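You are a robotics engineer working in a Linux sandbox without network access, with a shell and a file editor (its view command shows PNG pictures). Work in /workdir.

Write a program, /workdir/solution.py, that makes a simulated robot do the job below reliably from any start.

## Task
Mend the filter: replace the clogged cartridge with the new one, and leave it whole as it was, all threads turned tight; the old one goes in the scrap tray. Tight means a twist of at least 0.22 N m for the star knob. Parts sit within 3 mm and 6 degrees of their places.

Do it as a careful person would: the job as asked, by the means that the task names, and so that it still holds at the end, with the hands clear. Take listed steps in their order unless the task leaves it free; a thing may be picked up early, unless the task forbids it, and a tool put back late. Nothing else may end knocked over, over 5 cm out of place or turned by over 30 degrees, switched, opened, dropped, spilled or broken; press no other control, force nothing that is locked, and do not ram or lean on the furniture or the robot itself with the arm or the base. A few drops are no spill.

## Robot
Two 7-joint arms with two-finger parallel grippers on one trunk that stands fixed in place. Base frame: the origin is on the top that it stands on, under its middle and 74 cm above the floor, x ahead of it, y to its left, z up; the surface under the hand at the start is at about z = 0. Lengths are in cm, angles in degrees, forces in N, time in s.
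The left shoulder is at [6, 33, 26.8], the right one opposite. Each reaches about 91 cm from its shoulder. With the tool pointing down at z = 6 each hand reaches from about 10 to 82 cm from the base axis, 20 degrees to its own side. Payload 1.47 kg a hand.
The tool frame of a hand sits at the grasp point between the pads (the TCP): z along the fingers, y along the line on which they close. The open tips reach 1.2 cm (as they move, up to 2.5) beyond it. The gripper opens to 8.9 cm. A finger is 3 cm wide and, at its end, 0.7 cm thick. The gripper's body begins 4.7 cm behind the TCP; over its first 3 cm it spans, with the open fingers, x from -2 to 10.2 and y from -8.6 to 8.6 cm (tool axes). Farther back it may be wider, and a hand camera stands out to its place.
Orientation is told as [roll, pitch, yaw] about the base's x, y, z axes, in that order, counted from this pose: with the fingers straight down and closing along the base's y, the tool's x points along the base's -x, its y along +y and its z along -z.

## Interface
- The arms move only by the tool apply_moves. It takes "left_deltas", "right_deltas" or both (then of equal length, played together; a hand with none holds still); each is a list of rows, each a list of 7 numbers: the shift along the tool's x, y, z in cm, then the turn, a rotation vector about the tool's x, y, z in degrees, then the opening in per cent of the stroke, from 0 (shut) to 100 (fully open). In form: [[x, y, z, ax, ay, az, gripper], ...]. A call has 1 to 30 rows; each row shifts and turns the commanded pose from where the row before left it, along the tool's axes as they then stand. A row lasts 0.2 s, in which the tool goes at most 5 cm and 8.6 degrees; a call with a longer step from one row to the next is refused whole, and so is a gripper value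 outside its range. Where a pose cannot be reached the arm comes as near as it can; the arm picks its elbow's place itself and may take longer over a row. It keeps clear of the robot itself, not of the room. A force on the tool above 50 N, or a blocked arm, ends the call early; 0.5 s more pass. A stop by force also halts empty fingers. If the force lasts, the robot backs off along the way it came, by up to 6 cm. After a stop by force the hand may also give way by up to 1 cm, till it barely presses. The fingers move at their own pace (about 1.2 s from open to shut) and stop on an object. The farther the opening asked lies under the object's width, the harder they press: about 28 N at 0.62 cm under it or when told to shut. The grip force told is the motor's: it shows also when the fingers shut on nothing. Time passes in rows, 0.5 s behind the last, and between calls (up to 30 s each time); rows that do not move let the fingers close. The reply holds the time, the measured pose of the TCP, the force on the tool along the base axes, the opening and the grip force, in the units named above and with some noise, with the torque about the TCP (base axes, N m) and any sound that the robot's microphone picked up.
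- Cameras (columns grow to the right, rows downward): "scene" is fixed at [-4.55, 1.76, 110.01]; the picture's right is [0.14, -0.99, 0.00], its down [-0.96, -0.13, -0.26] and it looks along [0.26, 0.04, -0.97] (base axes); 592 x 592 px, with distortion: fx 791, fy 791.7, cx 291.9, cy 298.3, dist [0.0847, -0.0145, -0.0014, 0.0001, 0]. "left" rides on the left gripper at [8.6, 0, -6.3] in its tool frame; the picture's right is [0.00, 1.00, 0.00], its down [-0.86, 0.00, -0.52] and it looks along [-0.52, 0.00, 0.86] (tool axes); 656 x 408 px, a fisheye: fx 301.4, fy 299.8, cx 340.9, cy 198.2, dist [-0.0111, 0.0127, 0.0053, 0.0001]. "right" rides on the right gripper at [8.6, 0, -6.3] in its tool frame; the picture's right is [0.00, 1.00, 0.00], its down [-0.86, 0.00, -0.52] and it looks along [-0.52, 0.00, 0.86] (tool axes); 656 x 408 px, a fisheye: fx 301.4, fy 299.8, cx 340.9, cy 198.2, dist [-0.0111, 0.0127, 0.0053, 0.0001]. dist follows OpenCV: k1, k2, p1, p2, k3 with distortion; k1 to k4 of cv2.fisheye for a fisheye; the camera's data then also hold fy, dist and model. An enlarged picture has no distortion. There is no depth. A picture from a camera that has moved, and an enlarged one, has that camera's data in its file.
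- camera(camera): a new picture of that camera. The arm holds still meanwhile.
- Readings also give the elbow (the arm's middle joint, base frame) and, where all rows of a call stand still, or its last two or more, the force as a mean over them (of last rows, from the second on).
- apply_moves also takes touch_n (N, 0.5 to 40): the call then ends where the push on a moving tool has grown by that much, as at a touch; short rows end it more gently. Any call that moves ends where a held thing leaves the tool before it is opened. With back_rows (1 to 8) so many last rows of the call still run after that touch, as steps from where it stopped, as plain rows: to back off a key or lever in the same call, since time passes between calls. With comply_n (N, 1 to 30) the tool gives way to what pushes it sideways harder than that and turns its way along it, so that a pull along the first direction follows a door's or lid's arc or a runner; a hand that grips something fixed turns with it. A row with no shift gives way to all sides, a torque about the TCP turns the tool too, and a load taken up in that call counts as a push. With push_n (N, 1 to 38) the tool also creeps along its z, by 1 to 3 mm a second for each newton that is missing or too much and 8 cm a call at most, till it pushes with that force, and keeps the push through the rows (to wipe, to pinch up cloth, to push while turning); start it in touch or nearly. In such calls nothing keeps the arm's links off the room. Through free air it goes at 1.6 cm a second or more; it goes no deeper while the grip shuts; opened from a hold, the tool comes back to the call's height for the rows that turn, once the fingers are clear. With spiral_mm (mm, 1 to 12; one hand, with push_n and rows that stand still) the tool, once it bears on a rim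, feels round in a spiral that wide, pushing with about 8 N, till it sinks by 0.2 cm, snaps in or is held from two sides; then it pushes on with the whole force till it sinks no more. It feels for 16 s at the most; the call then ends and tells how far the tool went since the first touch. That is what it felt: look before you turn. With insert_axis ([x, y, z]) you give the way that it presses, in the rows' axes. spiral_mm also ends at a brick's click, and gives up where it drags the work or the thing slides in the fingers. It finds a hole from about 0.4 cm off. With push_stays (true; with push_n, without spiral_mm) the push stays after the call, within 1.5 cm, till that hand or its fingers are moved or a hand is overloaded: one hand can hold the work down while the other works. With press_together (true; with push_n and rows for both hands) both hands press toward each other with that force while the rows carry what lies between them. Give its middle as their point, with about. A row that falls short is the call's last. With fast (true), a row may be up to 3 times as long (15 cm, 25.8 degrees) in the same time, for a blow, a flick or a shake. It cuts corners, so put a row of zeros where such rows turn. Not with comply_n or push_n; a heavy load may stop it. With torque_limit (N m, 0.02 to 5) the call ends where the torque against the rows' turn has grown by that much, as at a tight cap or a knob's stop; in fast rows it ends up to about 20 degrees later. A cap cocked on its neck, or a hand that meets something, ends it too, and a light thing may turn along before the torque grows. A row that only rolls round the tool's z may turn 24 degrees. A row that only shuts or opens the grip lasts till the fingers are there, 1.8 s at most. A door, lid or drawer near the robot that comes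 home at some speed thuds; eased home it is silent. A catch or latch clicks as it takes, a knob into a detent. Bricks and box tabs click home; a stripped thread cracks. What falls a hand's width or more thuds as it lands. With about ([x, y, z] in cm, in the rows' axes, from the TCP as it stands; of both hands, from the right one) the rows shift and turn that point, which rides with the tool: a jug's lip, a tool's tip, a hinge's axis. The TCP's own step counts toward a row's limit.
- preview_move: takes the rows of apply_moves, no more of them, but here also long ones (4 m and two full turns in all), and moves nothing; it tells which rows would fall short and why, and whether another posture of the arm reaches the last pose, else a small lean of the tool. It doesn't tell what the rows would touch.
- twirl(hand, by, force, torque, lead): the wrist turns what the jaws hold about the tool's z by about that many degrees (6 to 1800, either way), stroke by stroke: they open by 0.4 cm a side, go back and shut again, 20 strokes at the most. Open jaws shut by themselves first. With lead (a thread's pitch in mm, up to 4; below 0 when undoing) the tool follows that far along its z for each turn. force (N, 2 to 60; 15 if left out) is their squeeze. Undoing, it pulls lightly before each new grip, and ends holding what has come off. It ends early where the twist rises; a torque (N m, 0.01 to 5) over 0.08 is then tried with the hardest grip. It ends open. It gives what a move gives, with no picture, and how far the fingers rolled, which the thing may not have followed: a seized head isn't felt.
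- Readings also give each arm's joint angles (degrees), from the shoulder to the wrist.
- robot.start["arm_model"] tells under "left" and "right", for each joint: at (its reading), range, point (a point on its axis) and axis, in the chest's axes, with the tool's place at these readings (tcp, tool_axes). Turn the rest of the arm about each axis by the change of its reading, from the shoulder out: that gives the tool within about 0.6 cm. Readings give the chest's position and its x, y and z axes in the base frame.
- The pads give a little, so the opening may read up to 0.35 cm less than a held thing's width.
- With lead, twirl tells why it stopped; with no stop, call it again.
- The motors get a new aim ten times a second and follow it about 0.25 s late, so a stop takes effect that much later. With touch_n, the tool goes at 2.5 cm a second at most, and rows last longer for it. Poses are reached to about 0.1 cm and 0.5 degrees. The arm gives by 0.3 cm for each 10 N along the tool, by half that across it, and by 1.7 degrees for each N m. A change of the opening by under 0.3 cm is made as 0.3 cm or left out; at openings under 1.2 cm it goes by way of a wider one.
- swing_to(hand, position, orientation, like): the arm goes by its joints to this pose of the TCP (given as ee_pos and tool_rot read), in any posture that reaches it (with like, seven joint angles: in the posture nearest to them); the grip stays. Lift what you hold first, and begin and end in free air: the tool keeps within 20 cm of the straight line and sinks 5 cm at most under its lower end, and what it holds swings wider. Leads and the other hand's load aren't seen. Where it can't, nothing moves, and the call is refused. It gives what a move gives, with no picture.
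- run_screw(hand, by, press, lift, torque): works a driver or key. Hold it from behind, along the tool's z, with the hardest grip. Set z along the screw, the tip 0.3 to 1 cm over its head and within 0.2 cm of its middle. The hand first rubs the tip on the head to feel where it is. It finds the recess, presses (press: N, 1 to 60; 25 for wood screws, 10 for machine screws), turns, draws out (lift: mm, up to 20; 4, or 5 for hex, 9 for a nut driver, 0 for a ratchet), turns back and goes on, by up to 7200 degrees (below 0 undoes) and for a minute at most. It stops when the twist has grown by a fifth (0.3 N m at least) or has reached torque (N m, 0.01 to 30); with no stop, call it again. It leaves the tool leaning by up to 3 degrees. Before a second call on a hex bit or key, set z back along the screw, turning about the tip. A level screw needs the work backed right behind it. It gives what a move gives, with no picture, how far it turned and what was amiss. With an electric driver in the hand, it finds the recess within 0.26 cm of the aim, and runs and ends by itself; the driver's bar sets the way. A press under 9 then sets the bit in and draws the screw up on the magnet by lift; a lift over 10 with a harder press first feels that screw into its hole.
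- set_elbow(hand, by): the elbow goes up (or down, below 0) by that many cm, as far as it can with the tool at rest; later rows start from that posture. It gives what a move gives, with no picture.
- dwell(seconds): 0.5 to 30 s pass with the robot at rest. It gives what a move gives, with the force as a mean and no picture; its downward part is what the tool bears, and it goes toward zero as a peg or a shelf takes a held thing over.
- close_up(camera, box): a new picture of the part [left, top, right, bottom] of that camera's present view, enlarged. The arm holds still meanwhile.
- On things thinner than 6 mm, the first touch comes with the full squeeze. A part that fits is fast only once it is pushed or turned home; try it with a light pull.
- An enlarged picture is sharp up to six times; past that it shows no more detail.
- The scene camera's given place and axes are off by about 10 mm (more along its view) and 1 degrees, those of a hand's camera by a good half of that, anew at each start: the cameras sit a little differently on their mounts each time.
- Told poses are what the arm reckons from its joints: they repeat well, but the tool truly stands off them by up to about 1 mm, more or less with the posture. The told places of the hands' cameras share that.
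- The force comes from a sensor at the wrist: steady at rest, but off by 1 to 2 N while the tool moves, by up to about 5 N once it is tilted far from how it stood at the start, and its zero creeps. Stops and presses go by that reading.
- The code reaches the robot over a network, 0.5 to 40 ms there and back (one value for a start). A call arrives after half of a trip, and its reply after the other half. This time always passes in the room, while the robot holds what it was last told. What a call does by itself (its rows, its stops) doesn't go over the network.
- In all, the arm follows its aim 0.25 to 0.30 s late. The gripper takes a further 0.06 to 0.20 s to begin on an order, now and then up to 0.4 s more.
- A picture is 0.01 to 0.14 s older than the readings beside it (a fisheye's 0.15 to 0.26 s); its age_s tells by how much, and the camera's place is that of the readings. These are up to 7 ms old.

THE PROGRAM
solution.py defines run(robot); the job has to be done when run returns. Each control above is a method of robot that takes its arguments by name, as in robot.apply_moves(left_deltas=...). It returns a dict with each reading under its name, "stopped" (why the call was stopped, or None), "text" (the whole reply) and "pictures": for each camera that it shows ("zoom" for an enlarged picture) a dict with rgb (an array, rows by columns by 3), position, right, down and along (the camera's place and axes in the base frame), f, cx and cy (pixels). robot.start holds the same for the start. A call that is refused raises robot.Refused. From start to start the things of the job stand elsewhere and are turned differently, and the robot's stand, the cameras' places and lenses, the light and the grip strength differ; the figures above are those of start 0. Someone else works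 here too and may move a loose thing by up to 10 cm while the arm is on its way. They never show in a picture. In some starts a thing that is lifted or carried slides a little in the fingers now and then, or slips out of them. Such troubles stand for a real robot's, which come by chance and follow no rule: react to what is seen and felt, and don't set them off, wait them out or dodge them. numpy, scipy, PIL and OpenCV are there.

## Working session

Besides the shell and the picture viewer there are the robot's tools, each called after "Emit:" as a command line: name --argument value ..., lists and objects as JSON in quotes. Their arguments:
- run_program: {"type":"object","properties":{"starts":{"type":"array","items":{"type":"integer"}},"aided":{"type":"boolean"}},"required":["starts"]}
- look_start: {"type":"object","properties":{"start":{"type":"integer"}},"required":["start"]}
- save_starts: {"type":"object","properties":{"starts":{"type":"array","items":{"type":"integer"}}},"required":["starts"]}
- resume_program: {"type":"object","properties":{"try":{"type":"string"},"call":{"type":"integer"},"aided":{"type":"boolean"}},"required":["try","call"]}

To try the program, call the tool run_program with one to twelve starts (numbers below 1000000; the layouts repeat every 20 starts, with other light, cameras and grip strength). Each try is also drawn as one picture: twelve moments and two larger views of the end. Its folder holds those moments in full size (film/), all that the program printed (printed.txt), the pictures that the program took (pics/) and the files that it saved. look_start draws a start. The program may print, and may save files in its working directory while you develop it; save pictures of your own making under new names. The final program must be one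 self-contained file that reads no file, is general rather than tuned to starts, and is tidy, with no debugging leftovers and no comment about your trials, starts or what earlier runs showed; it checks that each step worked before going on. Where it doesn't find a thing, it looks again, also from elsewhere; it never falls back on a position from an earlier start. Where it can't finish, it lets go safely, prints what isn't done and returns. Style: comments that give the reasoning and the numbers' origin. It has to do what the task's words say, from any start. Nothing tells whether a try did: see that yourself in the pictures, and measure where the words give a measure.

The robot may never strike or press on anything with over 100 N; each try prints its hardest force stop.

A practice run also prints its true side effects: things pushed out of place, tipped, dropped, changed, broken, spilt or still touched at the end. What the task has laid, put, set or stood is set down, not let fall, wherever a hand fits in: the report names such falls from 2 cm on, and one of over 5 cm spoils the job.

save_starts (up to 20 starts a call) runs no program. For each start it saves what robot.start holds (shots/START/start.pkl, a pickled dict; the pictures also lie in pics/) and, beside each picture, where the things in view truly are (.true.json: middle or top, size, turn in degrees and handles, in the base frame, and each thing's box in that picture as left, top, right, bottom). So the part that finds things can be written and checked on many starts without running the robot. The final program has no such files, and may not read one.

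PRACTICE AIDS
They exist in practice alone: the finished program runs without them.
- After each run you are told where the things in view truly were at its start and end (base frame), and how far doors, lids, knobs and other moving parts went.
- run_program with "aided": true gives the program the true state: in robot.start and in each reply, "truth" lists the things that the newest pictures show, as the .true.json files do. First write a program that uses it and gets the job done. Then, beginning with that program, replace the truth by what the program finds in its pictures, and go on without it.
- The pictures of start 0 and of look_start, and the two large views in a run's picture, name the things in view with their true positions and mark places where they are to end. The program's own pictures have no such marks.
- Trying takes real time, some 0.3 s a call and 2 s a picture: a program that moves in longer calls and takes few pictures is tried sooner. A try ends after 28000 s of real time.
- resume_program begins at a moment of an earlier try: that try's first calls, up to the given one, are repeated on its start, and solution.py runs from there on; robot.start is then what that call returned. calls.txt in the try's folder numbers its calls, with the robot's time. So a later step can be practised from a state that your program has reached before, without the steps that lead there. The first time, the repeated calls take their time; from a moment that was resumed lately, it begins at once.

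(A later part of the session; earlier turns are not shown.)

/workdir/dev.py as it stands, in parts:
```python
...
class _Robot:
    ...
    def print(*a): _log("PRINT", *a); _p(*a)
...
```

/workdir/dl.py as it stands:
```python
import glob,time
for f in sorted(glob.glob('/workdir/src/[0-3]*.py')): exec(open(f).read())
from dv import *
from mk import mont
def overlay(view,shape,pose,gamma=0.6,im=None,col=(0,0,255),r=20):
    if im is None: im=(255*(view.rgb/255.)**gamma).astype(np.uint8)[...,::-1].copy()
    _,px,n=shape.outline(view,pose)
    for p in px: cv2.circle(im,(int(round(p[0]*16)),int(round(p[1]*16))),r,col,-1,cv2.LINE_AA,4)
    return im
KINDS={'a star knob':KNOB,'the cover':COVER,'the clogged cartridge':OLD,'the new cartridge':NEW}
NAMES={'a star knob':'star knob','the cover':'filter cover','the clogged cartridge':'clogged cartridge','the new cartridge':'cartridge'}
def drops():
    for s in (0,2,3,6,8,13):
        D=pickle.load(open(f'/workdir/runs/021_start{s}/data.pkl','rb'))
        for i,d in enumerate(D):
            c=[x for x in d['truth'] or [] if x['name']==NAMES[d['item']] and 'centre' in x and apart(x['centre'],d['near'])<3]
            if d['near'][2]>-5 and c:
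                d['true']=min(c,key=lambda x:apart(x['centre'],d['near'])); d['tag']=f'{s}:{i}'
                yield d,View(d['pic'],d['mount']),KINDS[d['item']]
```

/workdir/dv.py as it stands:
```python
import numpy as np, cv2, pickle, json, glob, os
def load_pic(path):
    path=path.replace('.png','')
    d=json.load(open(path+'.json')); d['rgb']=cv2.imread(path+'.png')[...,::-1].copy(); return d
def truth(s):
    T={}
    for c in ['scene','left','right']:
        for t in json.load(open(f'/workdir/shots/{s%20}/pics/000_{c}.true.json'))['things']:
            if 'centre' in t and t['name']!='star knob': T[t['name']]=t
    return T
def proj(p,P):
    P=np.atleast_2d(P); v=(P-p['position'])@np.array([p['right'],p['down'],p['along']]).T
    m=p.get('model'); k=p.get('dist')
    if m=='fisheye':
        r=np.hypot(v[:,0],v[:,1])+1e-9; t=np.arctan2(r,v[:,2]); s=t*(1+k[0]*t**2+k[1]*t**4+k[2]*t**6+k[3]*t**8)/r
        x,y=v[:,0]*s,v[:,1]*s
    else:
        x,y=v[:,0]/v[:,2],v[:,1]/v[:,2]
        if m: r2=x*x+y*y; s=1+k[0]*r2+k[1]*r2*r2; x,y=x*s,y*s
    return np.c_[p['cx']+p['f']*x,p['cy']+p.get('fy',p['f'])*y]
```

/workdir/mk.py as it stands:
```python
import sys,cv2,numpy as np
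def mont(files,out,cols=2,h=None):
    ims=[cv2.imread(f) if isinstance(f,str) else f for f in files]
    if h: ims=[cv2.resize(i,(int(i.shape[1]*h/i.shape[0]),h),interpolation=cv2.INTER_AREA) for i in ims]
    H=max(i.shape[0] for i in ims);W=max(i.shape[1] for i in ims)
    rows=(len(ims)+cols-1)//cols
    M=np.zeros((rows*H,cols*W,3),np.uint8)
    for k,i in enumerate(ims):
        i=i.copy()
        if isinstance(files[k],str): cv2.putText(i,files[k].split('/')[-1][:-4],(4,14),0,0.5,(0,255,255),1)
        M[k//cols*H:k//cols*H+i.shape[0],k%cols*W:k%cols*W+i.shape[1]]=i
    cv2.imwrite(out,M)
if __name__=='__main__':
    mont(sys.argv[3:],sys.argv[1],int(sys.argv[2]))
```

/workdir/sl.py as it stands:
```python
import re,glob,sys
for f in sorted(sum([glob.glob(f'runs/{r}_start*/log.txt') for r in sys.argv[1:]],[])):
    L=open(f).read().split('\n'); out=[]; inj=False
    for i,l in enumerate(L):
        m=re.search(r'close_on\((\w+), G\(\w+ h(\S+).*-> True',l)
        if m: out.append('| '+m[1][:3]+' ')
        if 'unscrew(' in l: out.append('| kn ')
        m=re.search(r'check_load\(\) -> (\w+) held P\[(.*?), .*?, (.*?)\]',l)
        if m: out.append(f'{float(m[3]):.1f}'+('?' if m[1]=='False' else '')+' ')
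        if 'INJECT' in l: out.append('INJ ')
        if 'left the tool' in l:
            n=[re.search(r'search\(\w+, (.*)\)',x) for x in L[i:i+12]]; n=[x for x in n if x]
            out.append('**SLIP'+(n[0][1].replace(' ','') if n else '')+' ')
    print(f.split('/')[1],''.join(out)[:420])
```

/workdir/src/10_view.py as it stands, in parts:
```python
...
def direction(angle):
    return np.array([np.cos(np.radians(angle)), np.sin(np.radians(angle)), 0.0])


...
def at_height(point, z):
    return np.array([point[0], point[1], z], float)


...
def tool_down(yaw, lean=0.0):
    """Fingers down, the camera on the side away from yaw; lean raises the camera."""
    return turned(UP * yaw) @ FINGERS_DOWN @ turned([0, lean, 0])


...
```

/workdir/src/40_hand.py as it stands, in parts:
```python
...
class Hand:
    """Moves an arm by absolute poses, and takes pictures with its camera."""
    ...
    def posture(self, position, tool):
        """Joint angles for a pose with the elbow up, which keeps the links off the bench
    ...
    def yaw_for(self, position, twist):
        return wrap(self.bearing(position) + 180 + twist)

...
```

Emit:
run_program --starts '[138,139,140,141,142,143,144,145,146,147,148,149]' --aided true

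```text
start 138: the program ran to its end; ended at 1836 s after 697 calls; force stops 0; side effects: none; picture: runs/049_start138/film.png
truly, at the start (base frame, cm): cartridge middle [16.7, 23.1, 3.2], turned -67.0 degrees; filter cover middle [24.0, -8.0, 7.7], turned -90.0 degrees; star knob middle [24.0, -1.8, 12.0], turned -90.0 degrees; star knob middle [24.0, -14.2, 12.0], turned -90.0 degrees; clogged cartridge middle [24.0, -8.0, 6.2], turned -90.0 degrees; scrap tray top [24.7, -32.1, 0.4], turned -97.0 degrees; leaflet middle [58.8, 3.4, 13.3], turned -88.0 degrees; scrap tray middle [24.7, -32.1, 1.5], turned -97.0 degrees
truly, at the end (base frame, cm): cartridge middle [24.0, -8.0, 6.2], turned -112.0 degrees; filter cover middle [24.0, -8.0, 7.7], turned -90.0 degrees; star knob middle [24.0, -1.8, 12.0], turned 25.0 degrees; star knob middle [24.0, -14.2, 12.0], turned -121.0 degrees; clogged cartridge middle [26.0, -30.8, 3.6], turned -19.0 degrees; scrap tray top [24.7, -32.1, 0.4], turned -97.0 degrees

start 139: the program ran to its end; ended at 1537 s after 519 calls; force stops 0; side effects: none; picture: runs/049_start139/film.png
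truly, at the start (base frame, cm): cartridge middle [22.4, 25.1, 3.2], turned -44.0 degrees; filter cover middle [29.0, 2.0, 7.7], turned -90.0 degrees; star knob middle [29.0, 8.2, 12.0], turned -90.0 degrees; star knob middle [29.0, -4.2, 12.0], turned -90.0 degrees; clogged cartridge middle [29.0, 2.0, 6.2], turned -90.0 degrees; scrap tray top [29.0, -21.8, 0.4], turned -83.0 degrees; leaflet middle [55.8, 3.4, 13.3], turned -97.0 degrees; scrap tray middle [29.0, -21.8, 1.5], turned -83.0 degrees
truly, at the end (base frame, cm): cartridge middle [29.0, 2.0, 6.2], turned -112.0 degrees; filter cover middle [29.0, 2.0, 7.7], turned -90.0 degrees; star knob middle [29.0, 8.2, 12.0], turned 59.0 degrees; star knob middle [29.0, -4.2, 12.0], turned 49.0 degrees; clogged cartridge middle [29.1, -23.1, 3.6], turned -124.0 degrees; scrap tray top [29.0, -21.8, 0.4], turned -83.0 degrees

start 140: the program ran to its end; ended at 1568 s after 528 calls; force stops 0; side effects: none; picture: runs/049_start140/film.png
truly, at the start (base frame, cm): cartridge middle [34.2, 32.8, 3.2], turned 28.0 degrees; filter cover middle [29.0, 12.0, 7.7], turned -90.0 degrees; star knob middle [29.0, 18.2, 12.0], turned -90.0 degrees; star knob middle [29.0, 5.8, 12.0], turned -90.0 degrees; clogged cartridge middle [29.0, 12.0, 6.2], turned -90.0 degrees; scrap tray top [21.6, -13.9, 0.4], turned -72.0 degrees; leaflet middle [54.5, 0.7, 13.3], turned -73.0 degrees
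truly, at the end (base frame, cm): cartridge middle [29.0, 12.0, 6.2], turned -59.0 degrees; filter cover middle [29.0, 12.0, 7.7], turned -90.0 degrees; star knob middle [29.0, 18.2, 12.0], turned 83.0 degrees; star knob middle [29.0, 5.8, 12.0], turned 43.0 degrees; clogged cartridge middle [21.1, -13.1, 3.6], turned -123.0 degrees; scrap tray top [21.6, -13.9, 0.4], turned -72.0 degrees; white strainer block middle [25.5, -80.5, 0.7], turned -90.0 degrees

start 141: the program ran to its end; ended at 1460 s after 489 calls; force stops 0; side effects: none; picture: runs/049_start141/film.png
truly, at the start (base frame, cm): cartridge middle [23.1, -16.8, 3.2], turned 68.0 degrees; filter cover middle [53.0, -6.0, 7.7], turned 0.0 degrees; star knob middle [46.8, -6.0, 12.0], turned 0.0 degrees; star knob middle [59.2, -6.0, 12.0], turned 0.0 degrees; clogged cartridge middle [53.0, -6.0, 6.2], turned 0.0 degrees; scrap tray top [73.2, -16.0, 0.4], turned -26.0 degrees; leaflet middle [59.2, 23.1, 13.3], turned 18.0 degrees
truly, at the end (base frame, cm): cartridge middle [53.0, -6.0, 6.2], turned 29.0 degrees; filter cover middle [53.0, -6.0, 7.7], turned 0.0 degrees; star knob middle [46.8, -6.0, 12.0], turned 149.0 degrees; star knob middle [59.2, -6.0, 12.0], turned 157.0 degrees; clogged cartridge middle [70.1, -16.0, 3.6], turned -5.0 degrees; scrap tray top [73.2, -16.0, 0.4], turned -26.0 degrees

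start 142: the program ran to its end; ended at 1655 s after 550 calls; force stops 0; side effects: none; picture: runs/049_start142/film.png
truly, at the start (base frame, cm): cartridge middle [23.3, 11.6, 3.2], turned -44.0 degrees; filter cover middle [29.0, -3.0, 7.7], turned -90.0 degrees; star knob middle [29.0, 3.2, 12.0], turned -90.0 degrees; star knob middle [29.0, -9.2, 12.0], turned -90.0 degrees; clogged cartridge middle [29.0, -3.0, 6.2], turned -90.0 degrees; scrap tray top [33.7, -29.1, 0.4], turned -92.0 degrees; scrap tray middle [33.7, -29.1, 1.5], turned -92.0 degrees; leaflet middle [59.2, -13.3, 13.3], turned -98.0 degrees
truly, at the end (base frame, cm): cartridge middle [29.0, -3.0, 6.2], turned -100.0 degrees; filter cover middle [29.0, -3.0, 7.6], turned -90.0 degrees; star knob middle [29.0, 3.2, 12.0], turned -121.0 degrees; star knob middle [29.0, -9.2, 12.0], turned 146.0 degrees; clogged cartridge middle [33.2, -30.0, 3.6], turned -144.0 degrees; scrap tray top [33.7, -29.1, 0.4], turned -92.0 degrees

start 143: the program ran to its end; ended at 1520 s after 499 calls; force stops 0; side effects: none; picture: runs/049_start143/film.png
truly, at the start (base frame, cm): cartridge middle [36.2, 16.7, 3.2], turned 149.0 degrees; filter cover middle [24.0, 7.0, 7.7], turned -90.0 degrees; star knob middle [24.0, 13.2, 12.0], turned -90.0 degrees; star knob middle [24.0, 0.8, 12.0], turned -90.0 degrees; clogged cartridge middle [24.0, 7.0, 6.2], turned -90.0 degrees; scrap tray top [19.9, -18.3, 0.4], turned -101.0 degrees; leaflet middle [56.8, 10.9, 13.3], turned -84.0 degrees; scrap tray middle [19.9, -18.3, 1.5], turned -101.0 degrees
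truly, at the end (base frame, cm): cartridge middle [24.0, 7.0, 6.2], turned 79.0 degrees; filter cover middle [24.0, 6.9, 7.6], turned -90.0 degrees; star knob middle [24.0, 13.2, 12.0], turned 46.0 degrees; star knob middle [24.0, 0.8, 12.0], turned 63.0 degrees; clogged cartridge middle [20.0, -18.1, 3.6], turned -102.0 degrees; scrap tray top [19.9, -18.3, 0.4], turned -101.0 degrees; white strainer block middle [20.5, -85.5, 0.7], turned -90.0 degrees

start 144: the program ran to its end; ended at 1422 s after 466 calls; force stops 0; side effects: none; picture: runs/049_start144/film.png
truly, at the start (base frame, cm): cartridge middle [37.0, 27.9, 3.2], turned -174.0 degrees; filter cover middle [29.0, 12.0, 7.7], turned -90.0 degrees; star knob middle [29.0, 18.2, 12.0], turned -90.0 degrees; star knob middle [29.0, 5.8, 12.0], turned -90.0 degrees; clogged cartridge middle [29.0, 12.0, 6.2], turned -90.0 degrees; scrap tray top [20.6, -15.0, 0.4], turned -84.0 degrees; leaflet middle [58.3, 17.3, 13.3], turned -107.0 degrees; scrap tray middle [20.6, -15.0, 1.5], turned -84.0 degrees
truly, at the end (base frame, cm): cartridge middle [29.0, 12.0, 6.2], turned 100.0 degrees; filter cover middle [29.0, 12.0, 7.7], turned -90.0 degrees; star knob middle [29.0, 18.2, 12.0], turned 56.0 degrees; star knob middle [29.0, 5.8, 12.0], turned 57.0 degrees; clogged cartridge middle [20.0, -16.1, 3.6], turned -124.0 degrees; scrap tray top [20.6, -15.0, 0.4], turned -84.0 degrees; white strainer block middle [25.5, -80.5, 0.7], turned -90.0 degrees

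start 145: the program ran to its end; ended at 1400 s after 651 calls; force stops 0; side effects: none; picture: runs/049_start145/film.png
truly, at the start (base frame, cm): cartridge middle [17.3, 10.7, 3.2], turned 130.0 degrees; filter cover middle [29.0, 2.0, 7.7], turned -90.0 degrees; star knob middle [29.0, 8.2, 12.0], turned -90.0 degrees; star knob middle [29.0, -4.2, 12.0], turned -90.0 degrees; clogged cartridge middle [29.0, 2.0, 6.2], turned -90.0 degrees; scrap tray top [22.2, -25.7, 0.4], turned -67.0 degrees; leaflet middle [54.1, 2.2, 13.3], turned -105.0 degrees; scrap tray middle [22.2, -25.7, 1.5], turned -67.0 degrees
truly, at the end (base frame, cm): cartridge middle [17.3, 10.7, 3.2], turned 130.0 degrees; filter cover middle [45.1, 35.9, 5.3], turned 5.0 degrees; star knob middle [31.9, 30.0, 1.5], turned 174.0 degrees; star knob middle [35.9, 19.0, 1.5], turned 154.0 degrees; clogged cartridge middle [27.2, 19.0, 3.2], turned -24.0 degrees; scrap tray top [22.2, -25.7, 0.4], turned -67.0 degrees
Stopped: the clogged cartridge will not go in its place. Not done: put the clogged cartridge in the tray; seat the new cartridge; put the cover on; screw the second knob on; screw the first knob on; turn both knobs tight.

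start 146: the program ran to its end; ended at 1544 s after 528 calls; force stops 0; side effects: none; picture: runs/049_start146/film.png
truly, at the start (base frame, cm): cartridge middle [23.3, 28.2, 3.2], turned -108.0 degrees; filter cover middle [29.0, 12.0, 7.7], turned -90.0 degrees; star knob middle [29.0, 18.2, 12.0], turned -90.0 degrees; star knob middle [29.0, 5.8, 12.0], turned -90.0 degrees; clogged cartridge middle [29.0, 12.0, 6.2], turned -90.0 degrees; scrap tray top [17.3, -15.0, 0.4], turned -74.0 degrees; leaflet middle [56.2, 1.3, 13.3], turned -98.0 degrees
truly, at the end (base frame, cm): cartridge middle [29.0, 12.0, 6.2], turned 177.0 degrees; filter cover middle [29.0, 11.9, 7.7], turned -90.0 degrees; star knob middle [29.0, 18.2, 12.0], turned 65.0 degrees; star knob middle [29.0, 5.8, 12.0], turned 50.0 degrees; clogged cartridge middle [17.0, -13.9, 3.6], turned -91.0 degrees; scrap tray top [17.3, -15.0, 0.4], turned -74.0 degrees; white strainer block middle [25.5, -80.5, 0.7], turned -90.0 degrees

start 147: the program ran to its end; ended at 1457 s after 473 calls; force stops 0; side effects: none; picture: runs/049_start147/film.png
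truly, at the start (base frame, cm): cartridge middle [24.0, 44.7, 3.2], turned -17.0 degrees; filter cover middle [29.0, 12.0, 7.7], turned -90.0 degrees; star knob middle [29.0, 18.2, 12.0], turned -90.0 degrees; star knob middle [29.0, 5.8, 12.0], turned -90.0 degrees; clogged cartridge middle [29.0, 12.0, 6.2], turned -90.0 degrees; scrap tray top [30.3, -7.6, 0.4], turned -87.0 degrees; scrap tray middle [30.3, -7.6, 1.5], turned -87.0 degrees; leaflet middle [61.5, 21.0, 13.3], turned -85.0 degrees
truly, at the end (base frame, cm): cartridge middle [29.0, 12.0, 6.2], turned -147.0 degrees; filter cover middle [29.0, 12.0, 7.7], turned -90.0 degrees; star knob middle [29.0, 18.2, 12.0], turned 61.0 degrees; star knob middle [29.0, 5.8, 12.0], turned 39.0 degrees; clogged cartridge middle [30.2, -9.0, 3.6], turned -111.0 degrees; white strainer block middle [25.5, -80.5, 0.7], turned -90.0 degrees

start 148: the program ran to its end; ended at 1485 s after 490 calls; force stops 0; side effects: none; picture: runs/049_start148/film.png
truly, at the start (base frame, cm): cartridge middle [29.8, 33.4, 3.2], turned -90.0 degrees; filter cover middle [24.0, 7.0, 7.7], turned -90.0 degrees; star knob middle [24.0, 13.2, 12.0], turned -90.0 degrees; star knob middle [24.0, 0.8, 12.0], turned -90.0 degrees; clogged cartridge middle [24.0, 7.0, 6.2], turned -90.0 degrees; scrap tray top [24.7, -20.9, 0.4], turned -121.0 degrees; leaflet middle [59.4, -3.3, 13.3], turned -91.0 degrees; scrap tray middle [24.7, -20.9, 1.5], turned -121.0 degrees
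truly, at the end (base frame, cm): filter cover middle [24.0, 6.9, 7.6], turned -90.0 degrees; star knob middle [24.0, 13.2, 12.0], turned 26.0 degrees; star knob middle [24.0, 0.8, 12.0], turned 53.0 degrees; clogged cartridge middle [24.2, -21.0, 3.6], turned -118.0 degrees; scrap tray top [24.7, -20.9, 0.4], turned -121.0 degrees; white strainer block middle [20.5, -85.5, 0.7], turned -90.0 degrees

start 149: the program ran to its end; ended at 1515 s after 508 calls; force stops 0; side effects: none; picture: runs/049_start149/film.png
truly, at the start (base frame, cm): cartridge middle [32.4, 34.8, 3.2], turned -7.0 degrees; filter cover middle [29.0, 7.0, 7.7], turned -90.0 degrees; star knob middle [29.0, 13.2, 12.0], turned -90.0 degrees; star knob middle [29.0, 0.8, 12.0], turned -90.0 degrees; clogged cartridge middle [29.0, 7.0, 6.2], turned -90.0 degrees; scrap tray top [24.5, -20.5, 0.4], turned -121.0 degrees; leaflet middle [57.8, 4.5, 13.3], turned -95.0 degrees; scrap tray middle [24.5, -20.5, 1.5], turned -121.0 degrees
truly, at the end (base frame, cm): cartridge middle [29.0, 7.0, 6.2], turned -98.0 degrees; filter cover middle [29.0, 6.9, 7.7], turned -90.0 degrees; star knob middle [29.0, 13.2, 12.0], turned 66.0 degrees; star knob middle [29.0, 0.8, 12.0], turned 63.0 degrees; clogged cartridge middle [25.0, -19.0, 3.6], turned -118.0 degrees; scrap tray top [24.5, -20.5, 0.4], turned -121.0 degrees; white strainer block middle [25.5, -85.5, 0.7], turned -90.0 degrees
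```

```bash
cd /workdir; ./ev 049 150 8; python sl.py 049; grep -n "" runs/049_start145/log.txt | sed -n '/scrap_old/,$p' | cut -c1-190 | head -120
```

```text
== 049_start138 1836.1 #697 p118 END cpu 52.356394229
 699.9 #187 p37  STOP apply_moves stopped in row 6 (right hand): the held thing left the tool; the commanded pose is now the measured one
 699.9 #187 p37  SOUND heard: thud
 699.9 #187 p37  !! fd Slipped 
 702.1 #189 p37  search(second, [31.0, 9.18, 20.18])
1207.5 #508 p90  fit_load -> False 
== 049_start139 1537.3 #519 p92  END cpu 37.89586865
 879.0 #326 p63  fit_load -> False 
== 049_start140 1567.7 #528 p94  END cpu 155.574570947
 872.8 #338 p65  close_on(cover, G(left h10.8 turn 0 lean 0)) -> False 
 881.4 #345 p66  search(cover, [44.09, 47.03, 8.0])
 941.9 #368 p70  STOP apply_moves stopped in row 14 (left hand): the held thing left the tool; the commanded pose is now the measured one
 941.9 #368 p70  SOUND heard: thud
 944.1 #370 p70  search(cover, [32.97, 27.65, 25.69])
== 049_start141 1460.4 #489 p87  END cpu 35.696924489
== 049_start142 1655.2 #550 p95  END cpu 209.589798715
 746.6 #219 p42  STOP apply_moves stopped in row 5 (right hand): the held thing left the tool; the commanded pose is now the measured one
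 749.0 #221 p42  search(cover, [28.9, -3.12, 25.84])
 818.1 #252 p47  check_load() -> False held P[0.22, 0.03, 10.72] tilt 179.1 spin -0 lean -0.9 gap 2.73
 833.2 #261 p50  check_load() -> False held P[0.22, 0.03, 10.72] tilt 179.1 spin -0 lean -0.9 gap 2.73
 843.1 #267 p52  check_load() -> False held P[0.22, 0.03, 10.72] tilt 179.1 spin -0 lean -0.9 gap 2.73
 853.9 #276 p54  check_load() -> False held P[0.22, 0.03, 10.72] tilt 179.1 spin -0 lean -0.9 gap 2.73
 938.0 #337 p65  search(new, [23.03, 11.56, 3.2])
== 049_start143 1519.8 #499 p84  END cpu 35.856141261
== 049_start144 1422.2 #466 p84  END cpu 36.559379731
== 049_start145 1399.9 #651 p115 END cpu 39.600779515
1394.5 #649 p115 PRINT Stopped: the clogged cartridge will not go in its place. Not done: put the clogged cartridge in the tray; seat the new cartridg
== 049_start146 1543.7 #528 p91  END cpu 37.573698928
 892.1 #331 p63  fit_load -> False 
== 049_start147 1457.4 #473 p84  END cpu 36.954093079
== 049_start148 1485.0 #490 p85  END cpu 36.777511945
== 049_start149 1515.5 #508 p89  END cpu 96.289285737
 893.4 #343 p64  close_on(cover, G(left h10.8 turn 0 lean 0)) -> False 
 902.2 #350 p65  search(cover, [54.06, 46.01, 8.0])
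049_start138 | kn 2.9 2.9 2.9 | kn 3.1 **SLIP[31.0,9.18,20.18] | sec 1.0 1.0 1.0 1.1 | sec 2.9 3.1 3.1 3.4 | cov 10.8 10.8 10.9 | clo 5.6 5.5 5.5 | clo 5.8 5.8 5.8 | clo 5.4 5.4 5.4 | new 5.6 5.6 5.6 | new 5.5 5.5 5.5 | cov 10.8 10.8 10.8 | sec 2.7 2.8 2.8 | fir 2.8 2.8 2.7 
049_start139 | kn 2.9 2.9 2.9 | kn 2.9 2.9 2.9 | cov 10.8 10.9 10.9 | clo 5.5 5.5 5.5 | new 5.5 5.5 5.5 | new 5.4 5.4 5.4 | cov 10.9 10.8 10.8 10.8 | sec 2.7 2.7 2.7 | fir 2.8 2.8 2.8 
049_start140 | kn 2.9 2.8 2.8 | kn 2.8 2.8 2.8 | cov 10.8 10.8 10.8 | clo 5.6 5.6 5.5 | new 5.4 5.5 5.5 | cov **SLIP[32.97,27.65,25.69] | cov 10.9 10.8 10.8 | sec 2.8 2.8 2.8 | fir 2.8 2.8 2.8 
049_start141 | kn 3.1 3.1 3.1 | kn 2.9 2.9 2.9 | cov 10.9 10.9 10.9 | clo 5.5 5.5 5.5 | new 5.4 5.3 5.3 | cov 10.8 10.9 10.9 | sec 2.7 2.7 2.8 | fir 2.7 2.7 2.7 
049_start142 | kn 2.8 2.8 2.8 | kn 2.9 2.9 2.9 | cov **SLIP[28.9,-3.12,25.84] | cov 10.7? 10.7? 10.7? 10.7? | clo 5.5 5.5 5.5 | new 5.5 5.5 5.6 | cov 10.8 10.8 10.8 | sec 2.8 2.8 2.8 | fir 2.8 2.8 2.8 
049_start143 | kn 2.8 2.8 2.8 | kn 2.8 2.8 2.8 | cov 10.9 10.9 10.9 | clo 5.6 5.5 5.5 | new 5.5 5.5 5.5 | cov 10.9 10.9 10.9 | sec 2.8 2.8 2.8 | fir 2.7 2.7 2.8 
049_start144 | kn 2.8 2.8 2.8 | kn 2.8 2.8 2.8 | cov 10.8 10.9 11.0 | clo 5.5 5.5 5.5 | new 5.6 5.6 5.6 | cov 10.8 10.8 10.8 | sec 2.7 2.7 2.7 | fir 2.7 2.7 2.7 
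049_start145 | kn 2.8 2.8 2.8 | kn 2.7 2.7 2.7 | cov 10.9 10.9 10.9 | clo 5.6 5.6 5.5 | clo 5.4 5.5 5.5 | clo 5.5 5.5 5.5 | clo 5.5 5.5 5.4 | clo 5.4 5.4 5.4 | clo 5.5 5.5 5.4 | clo 5.5 5.5 5.5 | clo 5.5 5.5 5.5 | clo 5.5 5.4 5.5 
049_start146 | kn 2.9 2.9 2.9 | kn 3.0 2.9 2.9 | cov 10.9 10.9 10.8 | clo 5.6 5.6 5.6 | new 5.5 5.5 5.5 | new 5.5 5.5 5.5 | cov 10.8 10.8 10.8 | sec 2.8 2.8 2.7 | fir 2.8 2.8 2.8 
049_start147 | kn 2.9 2.9 2.9 | kn 2.7 2.7 2.7 | cov 10.9 11.0 11.0 | clo 5.5 5.5 5.5 | new 5.4 5.5 5.4 | cov 10.9 10.9 10.8 | sec 2.8 2.8 2.8 | fir 2.8 2.7 2.8 
049_start148 | kn 3.0 3.0 3.0 | kn 3.1 3.1 3.1 | cov 10.8 10.9 10.8 | clo 5.5 5.5 5.5 | new 5.5 5.5 5.5 5.4 | cov 10.9 10.9 10.9 | sec 2.8 2.7 2.7 | fir 2.8 2.8 2.8 
049_start149 | kn 3.0 3.0 3.0 | kn 3.2 3.2 3.1 | cov 10.9 10.9 11.0 | clo 5.6 5.6 5.5 | new 5.4 5.5 5.5 | cov 10.8 10.8 10.8 | sec 2.6 2.7 2.7 | fir 2.6 2.7 2.7 
128: 738.0 #241 p50  scrap_old()
129: 738.0 #241 p50   pick(clogged, [26.0, -29.0, 0.4])
130: 738.0 #241 p50    choose_grasp(clogged, [26.0, -29.0, 0.4], ()) -> G(right h5.5 turn 240 lean 0) 
131: 738.0 #241 p50    park(left)
132: 743.1 #243 p50     swing([14.28, 63.91, 38.0], tool(-105)) -> None [14.23, 63.92, 37.97] gap 4.88 rolled 
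133: 752.1 #245 p50    swing([28.77, 2.01, 32.0], tool(-120)) -> None [28.83, 2.02, 31.98] gap 8.88 rolled 
134: 761.5 #249 p50    feel_down(16.00, 0.50) -> False [28.79, 1.99, 15.94] gap 7.28 rolled 
135: 762.5 #251 p51    fit_standing(rise=1.00) -> (P[28.77, 1.99, 3.01] tilt 0.0 spin 90, 0.86) 
136: 767.1 #253 p51     feel_down(8.51, 0.50) -> False [28.78, 2.0, 8.54] gap 7.28 rolled 
137: 768.1 #255 p52     fit_standing(rise=1.00) -> (P[28.78, 2.04, 3.05] tilt 0.0 spin 90, 0.80) 
138: 776.6 #262 p52    close_on(clogged, G(right h5.5 turn 240 lean 0)) -> True 
139: 776.6 #262 p52   put_in_tray()
140: 783.2 #266 p53    spot_tray(.) -> True [24.0, -24.0, 0.4]
141: 783.2 #266 p53   put_in_tray -> False 
142: 783.2 #266 p53   put_in_tray()
143: 783.2 #266 p53   !! put_in_tray Blocked the tray is out of this arm's reach
144: 783.2 #266 p53   set_aside({<<run_path>.Hand object at 0x7f0749511d30>})
145: 783.2 #266 p53    free_spot({<<run_path>.Hand object at 0x7f0749511d30>}, ()) -> S([27.0, 19.0, 0.0] yaw -112 tilt 0) 
146: 791.5 #272 p55     fit_held() -> (P[26.87, 19.09, 17.47] tilt 0.8 spin 98, 0.83) 
147: 791.5 #272 p55    check_load() -> True held P[-0.07, -0.19, 5.59] tilt 179.3 spin -30 lean 0.7 gap 4.88
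148: 799.0 #274 p55    feel_down(8.59, 0.50) -> False [27.2, 18.82, 8.54] gap 4.88 rolled 
149: 799.0 #274 p55    set_down(S([27.0, 19.0, 0.0] yaw -112 tilt 0))
150: 800.0 #276 p56      fit_held() -> (P[27.02, 18.88, 3.0] tilt 0.3 spin 98, 0.86) 
151: 800.0 #276 p56     check_load() -> True held P[-0.07, -0.16, 5.56] tilt 179.3 spin -30 lean 0.7 gap 4.88
152: 800.0 #276 p56     lower(S([27.0, 19.0, 0.0] yaw -112 tilt 0), 2.00)
153: 807.3 #281 p56      feel_down(4.97, 0.20) -> True [27.2, 18.92, 5.64] gap 4.88 rolled 
154: 808.3 #283 p57       fit_held() -> (P[27.09, 19.05, 0.09] tilt 0.5 spin 98, 0.85) 
155: 808.3 #283 p57      check_load() -> True held P[-0.02, -0.14, 5.55] tilt 179.4 spin -30 lean 0.6 gap 4.88
156: 808.3 #283 p57     lower -> 0.07 
157: 808.3 #283 p57     let_go()
158: 813.1 #288 p58     fit_standing(rise=0.00) -> (P[27.08, 18.93, 0.0] tilt 0.0 spin 98, 0.91) 
159: 813.1 #288 p58    set_down -> True 
160: 813.1 #288 p58   set_aside -> True 
161: 813.1 #288 p58   pick(clogged, [26.0, -29.0, 0.4])
162: 813.1 #288 p58    choose_grasp(clogged, [26.0, -29.0, 0.4], ()) -> G(left h5.5 turn 140 lean 0) 
163: 813.1 #288 p58    park(right)
164: 819.5 #290 p58     swing([14.28, -63.91, 38.0], tool(105)) -> None [14.21, -63.9, 38.0] gap 7.24 rolled 
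165: 826.8 #292 p58    elbow [33.5, -46.0, 0.3, 147.2, 0.3, 79.0, -6.3]
166: 835.0 #295 p58    feel_down(13.00, 0.50) -> False [26.86, 18.92, 12.95] gap 7.28 rolled 
167: 836.1 #297 p59    fit_standing(rise=0.00) -> (P[27.36, 19.02, 0.0] tilt 0.0 spin 98, 0.89) 
168: 843.6 #302 p59     feel_down(5.50, 0.50) -> False [27.32, 19.01, 5.5] gap 7.28 rolled 
169: 844.6 #304 p60     fit_standing(rise=0.00) -> (P[27.34, 19.02, 0.0] tilt 0.0 spin 98, 0.80) 
170: 850.5 #308 p60    close_on(clogged, G(left h5.5 turn 140 lean 0)) -> True 
171: 850.5 #308 p60   put_in_tray()
172: 857.0 #311 p60    swing([24.0, -23.99, 23.04], tool(108)) -> None [24.02, -22.26, 22.92] gap 4.92 rolled 
173: 857.0 #311 p60   !! put_in_tray Blocked the left arm cannot get to [ 24. -24.  23.]
174: 857.0 #311 p60   set_aside({<<run_path>.Hand object at 0x7f07597e8910>})
175: 857.0 #311 p60    free_spot({<<run_path>.Hand object at 0x7f07597e8910>}, ()) -> S([27.0, 19.0, 0.0] yaw 146 tilt 0) 
176: 864.4 #317 p62     fit_held() -> (P[26.93, 19.09, 17.5] tilt 0.5 spin 105, 0.82) 
177: 864.4 #317 p62    check_load() -> True held P[-0.03, -0.05, 5.44] tilt 179.2 spin -138 lean 0.8 gap 4.92
178: 871.9 #319 p62    feel_down(8.45, 0.50) -> False [26.84, 19.01, 8.4] gap 4.92 rolled 
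179: 871.9 #319 p62    set_down(S([27.0, 19.0, 0.0] yaw 146 tilt 0))
180: 872.9 #321 p63      fit_held() -> (P[26.91, 19.09, 2.89] tilt 0.5 spin 105, 0.81) 
181: 872.9 #321 p63     check_load() -> True held P[-0.05, -0.08, 5.48] tilt 179.3 spin -138 lean 0.7 gap 4.92
182: 872.9 #321 p63     lower(S([27.0, 19.0, 0.0] yaw 146 tilt 0), 2.00)
183: 880.0 #326 p63      feel_down(4.89, 0.20) -> True [26.97, 18.92, 5.52] gap 4.92 rolled 
184: 881.0 #328 p64       fit_held() -> (P[27.01, 18.92, 0.05] tilt 0.1 spin 105, 0.84) 
185: 881.0 #328 p64      check_load() -> True held P[-0.03, -0.04, 5.47] tilt 179.4 spin -138 lean 0.6 gap 4.92
186: 881.0 #328 p64     lower -> 0.05 
187: 881.0 #328 p64     let_go()
188: 885.9 #333 p65     fit_standing(rise=0.00) -> (P[27.02, 18.89, 0.0] tilt 0.0 spin 105, 0.90) 
189: 885.9 #333 p65    set_down -> True 
190: 885.9 #333 p65   set_aside -> True 
191: 885.9 #333 p65   pick(clogged, [26.0, -29.0, 0.4])
192: 885.9 #333 p65    choose_grasp(clogged, [26.0, -29.0, 0.4], ()) -> G(right h5.5 turn 240 lean 0) 
193: 885.9 #333 p65    park(left)
194: 891.7 #335 p65     swing([14.28, 63.91, 38.0], tool(-105)) -> None [14.23, 63.95, 38.0] gap 7.28 rolled 
195: 902.4 #338 p65    elbow [-75.6, -22.0, 133.0, 80.5, 15.9, 84.3, -2.1]
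196: 906.0 #339 p65    swing([27.02, 18.89, 32.0], tool(-120)) -> None [27.01, 18.86, 31.96] gap 7.24 rolled 
197: 916.2 #343 p65    feel_down(13.00, 0.50) -> False [27.02, 18.87, 12.94] gap 7.24 rolled 
198: 917.2 #345 p66    fit_standing(rise=0.00) -> (P[26.75, 18.81, 0.0] tilt 0.0 spin 105, 0.90) 
199: 923.9 #349 p66     feel_down(5.50, 0.50) -> False [26.77, 18.8, 5.53] gap 7.24 rolled 
200: 924.9 #351 p67     fit_standing(rise=0.00) -> (P[26.71, 18.85, 0.0] tilt 0.0 spin 105, 0.77) 
201: 931.6 #356 p67    close_on(clogged, G(right h5.5 turn 240 lean 0)) -> True 
202: 931.6 #356 p67   put_in_tray()
203: 931.6 #356 p67   !! put_in_tray Blocked the tray is out of this arm's reach
204: 931.6 #356 p67   set_aside({<<run_path>.Hand object at 0x7f0749511d30>})
205: 931.6 #356 p67    free_spot({<<run_path>.Hand object at 0x7f0749511d30>}, ()) -> S([27.0, 19.0, 0.0] yaw -112 tilt 0) 
206: 938.4 #363 p69     fit_held() -> (P[26.86, 19.08, 17.48] tilt 0.5 spin 112, 0.83) 
207: 938.4 #363 p69    check_load() -> True held P[0.01, -0.14, 5.47] tilt 179.4 spin -45 lean 0.5 gap 4.92
208: 946.0 #365 p69    feel_down(8.47, 0.50) -> False [27.18, 18.97, 8.43] gap 4.92 rolled 
209: 946.0 #365 p69    set_down(S([27.0, 19.0, 0.0] yaw -112 tilt 0))
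210: 947.0 #367 p70      fit_held() -> (P[27.04, 19.11, 2.99] tilt 0.1 spin 112, 0.85) 
211: 947.0 #367 p70     check_load() -> True held P[-0.01, -0.17, 5.48] tilt 179.5 spin -45 lean 0.5 gap 4.92
212: 947.0 #367 p70     lower(S([27.0, 19.0, 0.0] yaw -112 tilt 0), 2.00)
213: 954.1 #372 p70      feel_down(4.88, 0.20) -> True [27.17, 18.95, 5.52] gap 4.92 rolled 
214: 955.1 #374 p71       fit_held() -> (P[27.03, 19.06, 0.06] tilt 0.3 spin 112, 0.85) 
215: 955.1 #374 p71      check_load() -> True held P[-0.01, -0.15, 5.46] tilt 179.0 spin -45 lean 0.9 gap 4.92
216: 955.1 #374 p71     lower -> 0.04 
217: 955.1 #374 p71     let_go()
218: 959.8 #379 p72     fit_standing(rise=0.00) -> (P[27.07, 19.05, 0.0] tilt 0.0 spin 112, 0.90) 
219: 959.8 #379 p72    set_down -> True 
220: 959.8 #379 p72   set_aside -> True 
221: 959.8 #379 p72   pick(clogged, [26.0, -29.0, 0.4])
222: 959.8 #379 p72    choose_grasp(clogged, [26.0, -29.0, 0.4], ()) -> G(left h5.5 turn 140 lean 0) 
223: 959.8 #379 p72    park(right)
224: 966.3 #381 p72     swing([14.28, -63.91, 38.0], tool(105)) -> None [14.21, -63.93, 37.98] gap 7.32 rolled 
225: 973.6 #383 p72    elbow [29.7, -46.2, 2.7, 148.7, 2.2, 77.5, -8.8]
226: 981.0 #386 p72    feel_down(13.00, 0.50) -> False [27.04, 19.04, 13.08] gap 7.28 rolled 
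227: 982.0 #388 p73    fit_standing(rise=0.00) -> (P[27.35, 19.11, 0.0] tilt 0.0 spin 112, 0.91) 
228: 989.7 #393 p73     feel_down(5.50, 0.50) -> False [27.38, 19.1, 5.52] gap 7.28 rolled 
229: 990.7 #395 p74     fit_standing(rise=0.00) -> (P[27.32, 19.11, 0.0] tilt 0.0 spin 112, 0.76) 
230: 999.3 #402 p74    close_on(clogged, G(left h5.5 turn 140 lean 0)) -> True 
231: 999.3 #402 p74   put_in_tray()
232:1005.9 #405 p74    swing([23.99, -23.98, 23.0], tool(108)) -> None [24.15, -22.2, 22.95] gap 4.92 rolled 
233:1005.9 #405 p74   !! put_in_tray Blocked the left arm cannot get to [ 24. -24.  23.]
234:1005.9 #405 p74   set_aside({<<run_path>.Hand object at 0x7f07597e8910>})
235:1005.9 #405 p74    free_spot({<<run_path>.Hand object at 0x7f07597e8910>}, ()) -> S([27.0, 19.0, 0.0] yaw 146 tilt 0) 
236:1013.2 #411 p76     fit_held() -> (P[27.0, 19.05, 17.57] tilt 0.7 spin 119, 0.79) 
237:1013.2 #411 p76    check_load() -> True held P[0.02, -0.09, 5.45] tilt 179.3 spin -152 lean 0.4 gap 4.92
238:1020.8 #413 p76    feel_down(8.48, 0.50) -> False [27.0, 18.89, 8.59] gap 4.92 rolled 
239:1020.8 #413 p76    set_down(S([27.0, 19.0, 0.0] yaw 146 tilt 0))
240:1021.8 #415 p77      fit_held() -> (P[27.11, 18.95, 3.17] tilt 0.5 spin 119, 0.79) 
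241:1021.8 #415 p77     check_load() -> True held P[0.0, -0.11, 5.45] tilt 179.4 spin -152 lean 0.4 gap 4.92
242:1021.8 #415 p77     lower(S([27.0, 19.0, 0.0] yaw 146 tilt 0), 2.00)
243:1029.0 #420 p77      feel_down(4.88, 0.20) -> True [26.94, 18.91, 5.5] gap 4.92 rolled 
244:1030.0 #422 p78       fit_held() -> (P[27.04, 18.95, 0.06] tilt 0.3 spin 119, 0.83) 
245:1030.0 #422 p78      check_load() -> True held P[0.02, -0.09, 5.44] tilt 179.3 spin -152 lean 0.5 gap 4.92
246:1030.0 #422 p78     lower -> 0.05 
247:1030.0 #422 p78     let_go()
```

View /workdir/runs/049_start145/film.png

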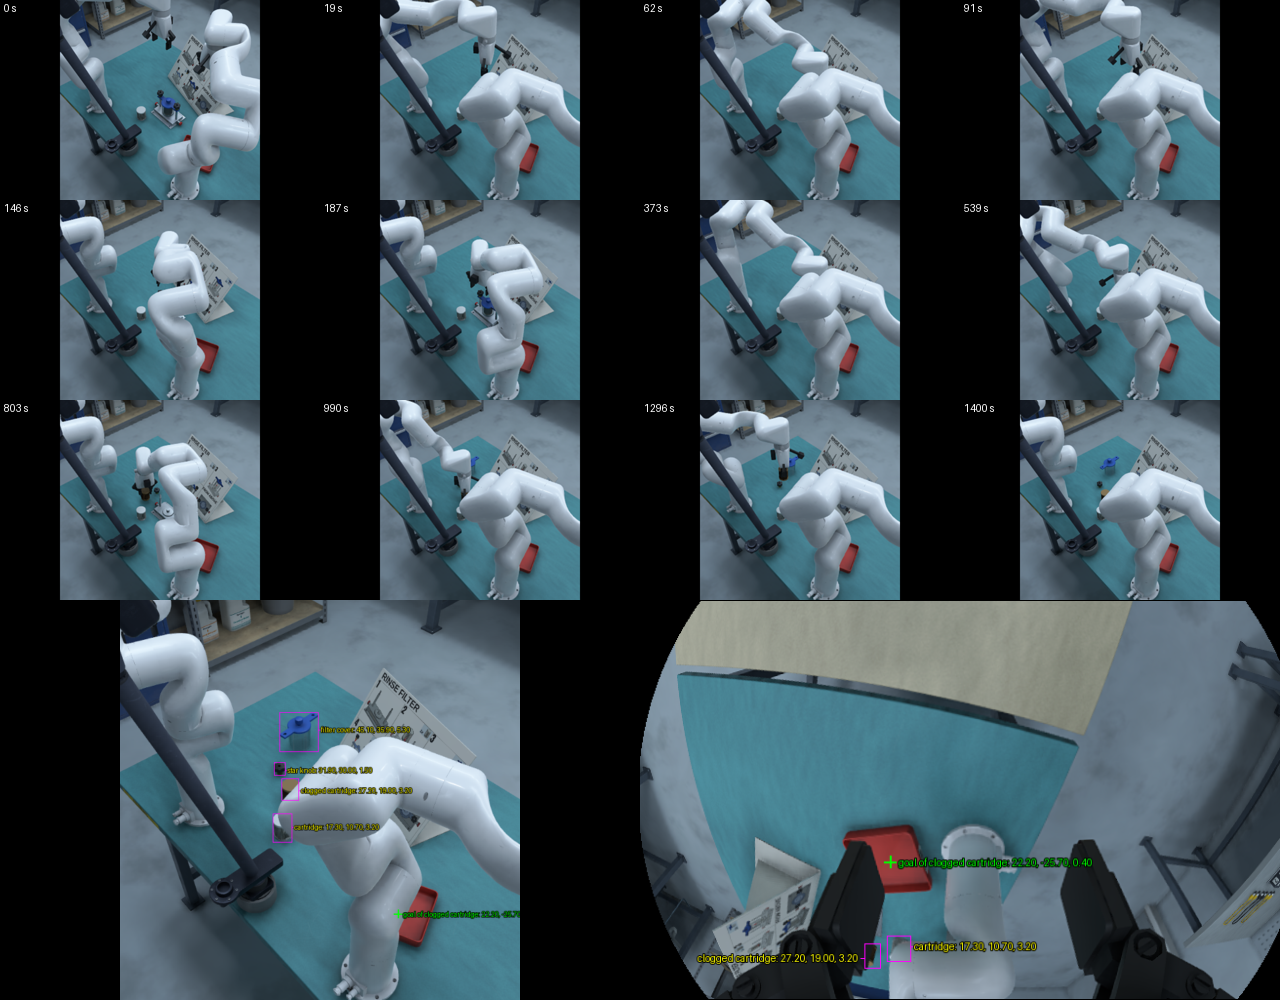

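```bash
cd /workdir && cat pc.py | head -20; cat > tr1.py <<'EOF'
from pc import *
st=pickle.load(open(sorted(glob.glob('runs/049_start145/state_*.pkl'))[-1],'rb'))
s=pickle.load(open(glob.glob('shots/*/start.pkl')[0],'rb'))
class R: pass
r=R(); r.start=dict(s); r.start['arm_model']=st['arm']
h=Hand(r,'right'); print(h.shoulder, h.model['range'])
for rad in (17,18.5,20,21,22,24,26):
    p=h.shoulder+rad*direction(26)
    for z in (3,6,14,21,25,29,34):
        j=h.posture(at_height(p,z),tool_down(h.yaw_for(p,0)))
        print(rad,z,None if j is None else j.round())
EOF
python tr1.py
```

```text
"""pc.py RUN call call ... -> v/a.png"""
from dl import *
import re,sys,os
def pic(run,call):
    P=sorted(glob.glob(f'runs/{run}/pics/*.png'),key=lambda p:(int(os.path.basename(p).split('_')[0]),p))
    for l in open(f'runs/{run}/log.txt'):
        m=re.search(rf'#(\d+) +p(\d+)',l)
        if m and int(m[1])>=call: return P[int(m[2])]
if __name__=='__main__':
    L=[]
    for a in sys.argv[1:]:
        if 'start' in a: run=a; continue
        im=(255*(cv2.imread(pic(run,int(a)))/255.)**0.7).astype(np.uint8); cv2.putText(im,a,(6,30),0,1,(0,255,255),2); L.append(im)
    mont(L,'v/a.png',4,300)Traceback (most recent call last):
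  File "/workdir/tr1.py", line 6, in <module>
    h=Hand(r,'right'); print(h.shoulder, h.model['range'])
      ^^^^
NameError: name 'Hand' is not defined
```

```bash
cd /workdir && cat dl.py | head; sed -i '1a exec("".join(open(f).read() for f in sorted(glob.glob("src/*.py"))))' tr1.py && python tr1.py
```

```text
import glob,time
for f in sorted(glob.glob('/workdir/src/[0-3]*.py')): exec(open(f).read())
from dv import *
from mk import mont
def overlay(view,shape,pose,gamma=0.6,im=None,col=(0,0,255),r=20):
    if im is None: im=(255*(view.rgb/255.)**gamma).astype(np.uint8)[...,::-1].copy()
    _,px,n=shape.outline(view,pose)
    for p in px: cv2.circle(im,(int(round(p[0]*16)),int(round(p[1]*16))),r,col,-1,cv2.LINE_AA,4)
    return im
KINDS={'a star knob':KNOB,'the cover':COVER,'the clogged cartridge':OLD,'the new cartridge':NEW}
[  6.   -32.99  26.81] [[-175.  175.]
 [-116.  118.]
 [-175.  175.]
 [  -3.  181.]
 [-175.  175.]
 [ -95.  178.]
 [-175.  175.]]
17 3 None
17 6 None
17 14 [ 26. -69.   0. 178.  -0.  72.  -0.]
17 21 [ 26. -69.  -0. 166.  -0.  83.  -0.]
17 25 [ 26. -67.  -0. 159.  -0.  88.  -0.]
17 29 [ 26. -65.  -0. 152.  -0.  93.  -0.]
17 34 [ 26. -61.  -0. 142.  -0.  99.  -0.]
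18.5 3 None
18.5 6 [-11. -65.  60. 180.  60.  65. -37.]
18.5 14 [ 26. -63.   0. 176.  -0.  67.  -0.]
18.5 21 [ 26. -64.  -0. 165.  -0.  80.  -0.]
18.5 25 [ 26. -63.  -0. 158.  -0.  86.  -0.]
18.5 29 [ 26. -61.  -0. 151.  -0.  91.  -0.]
18.5 34 [ 26. -58.  -0. 141.  -0.  97.  -0.]
20 3 [ -2. -34.  47. 180.  47.  34. -28.]
20 6 [  4. -45.  35. 180.  35.  45. -22.]
20 14 [ 26. -57.   0. 174.  -0.  63.  -0.]
20 21 [ 26. -60.   0. 163.  -0.  77.  -0.]
20 25 [ 26. -59.  -0. 157.  -0.  83.  -0.]
20 29 [ 26. -58.  -0. 149.  -0.  89.  -0.]
20 34 [ 26. -55.  -0. 140.  -0.  95.  -0.]
21 3 [ 11. -27.  25. 180.  25.  27. -15.]
21 6 [ 26. -37.   0. 180.  -0.  37.  -0.]
21 14 [ 26. -53.   0. 172.  -0.  61.  -0.]
21 21 [ 26. -57.   0. 162.  -0.  75.  -0.]
21 25 [ 26. -57.  -0. 156.  -0.  81.  -0.]
21 29 [ 26. -56.  -0. 149.  -0.  87.  -0.]
21 34 [ 26. -53.  -0. 139.  -0.  94.  -0.]
22 3 [ 26. -23.   0. 179.  -0.  24.  -0.]
22 6 [ 26. -33.   0. 178.  -0.  35.  -0.]
22 14 [ 26. -50.   0. 171.  -0.  59.  -0.]
22 21 [ 26. -54.   0. 161.  -0.  73.  -0.]
22 25 [ 26. -54.  -0. 155.  -0.  80.  -0.]
22 29 [ 26. -53.  -0. 148.  -0.  86.  -0.]
22 34 [ 26. -51.  -0. 138.  -0.  93.  -0.]
24 3 [ 26. -18.   0. 175.  -0.  23.  -0.]
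24 6 [ 26. -27.   0. 174.  -0.  33.  -0.]
24 14 [ 26. -43.   0. 168.  -0.  55.  -0.]
24 21 [ 26. -48.   0. 159.  -0.  70.  -0.]
24 25 [ 26. -49.  -0. 152.  -0.  77.  -0.]
24 29 [ 26. -49.  -0. 146.  -0.  83.  -0.]
24 34 [ 26. -47.  -0. 136.  -0.  90.  -0.]
26 3 [ 26. -13.   0. 171.  -0.  22.  -0.]
26 6 [ 26. -22.   0. 171.  -0.  31.  -0.]
26 14 [ 26. -37.   0. 165.  -0.  53.  -0.]
26 21 [ 26. -43.   0. 156.  -0.  67.  -0.]
26 25 [ 26. -44.  -0. 150.  -0.  74.  -0.]
26 29 [ 26. -44.  -0. 143.  -0.  81.  -0.]
26 34 [ 26. -43.  -0. 134.  -0.  88.  -0.]
```

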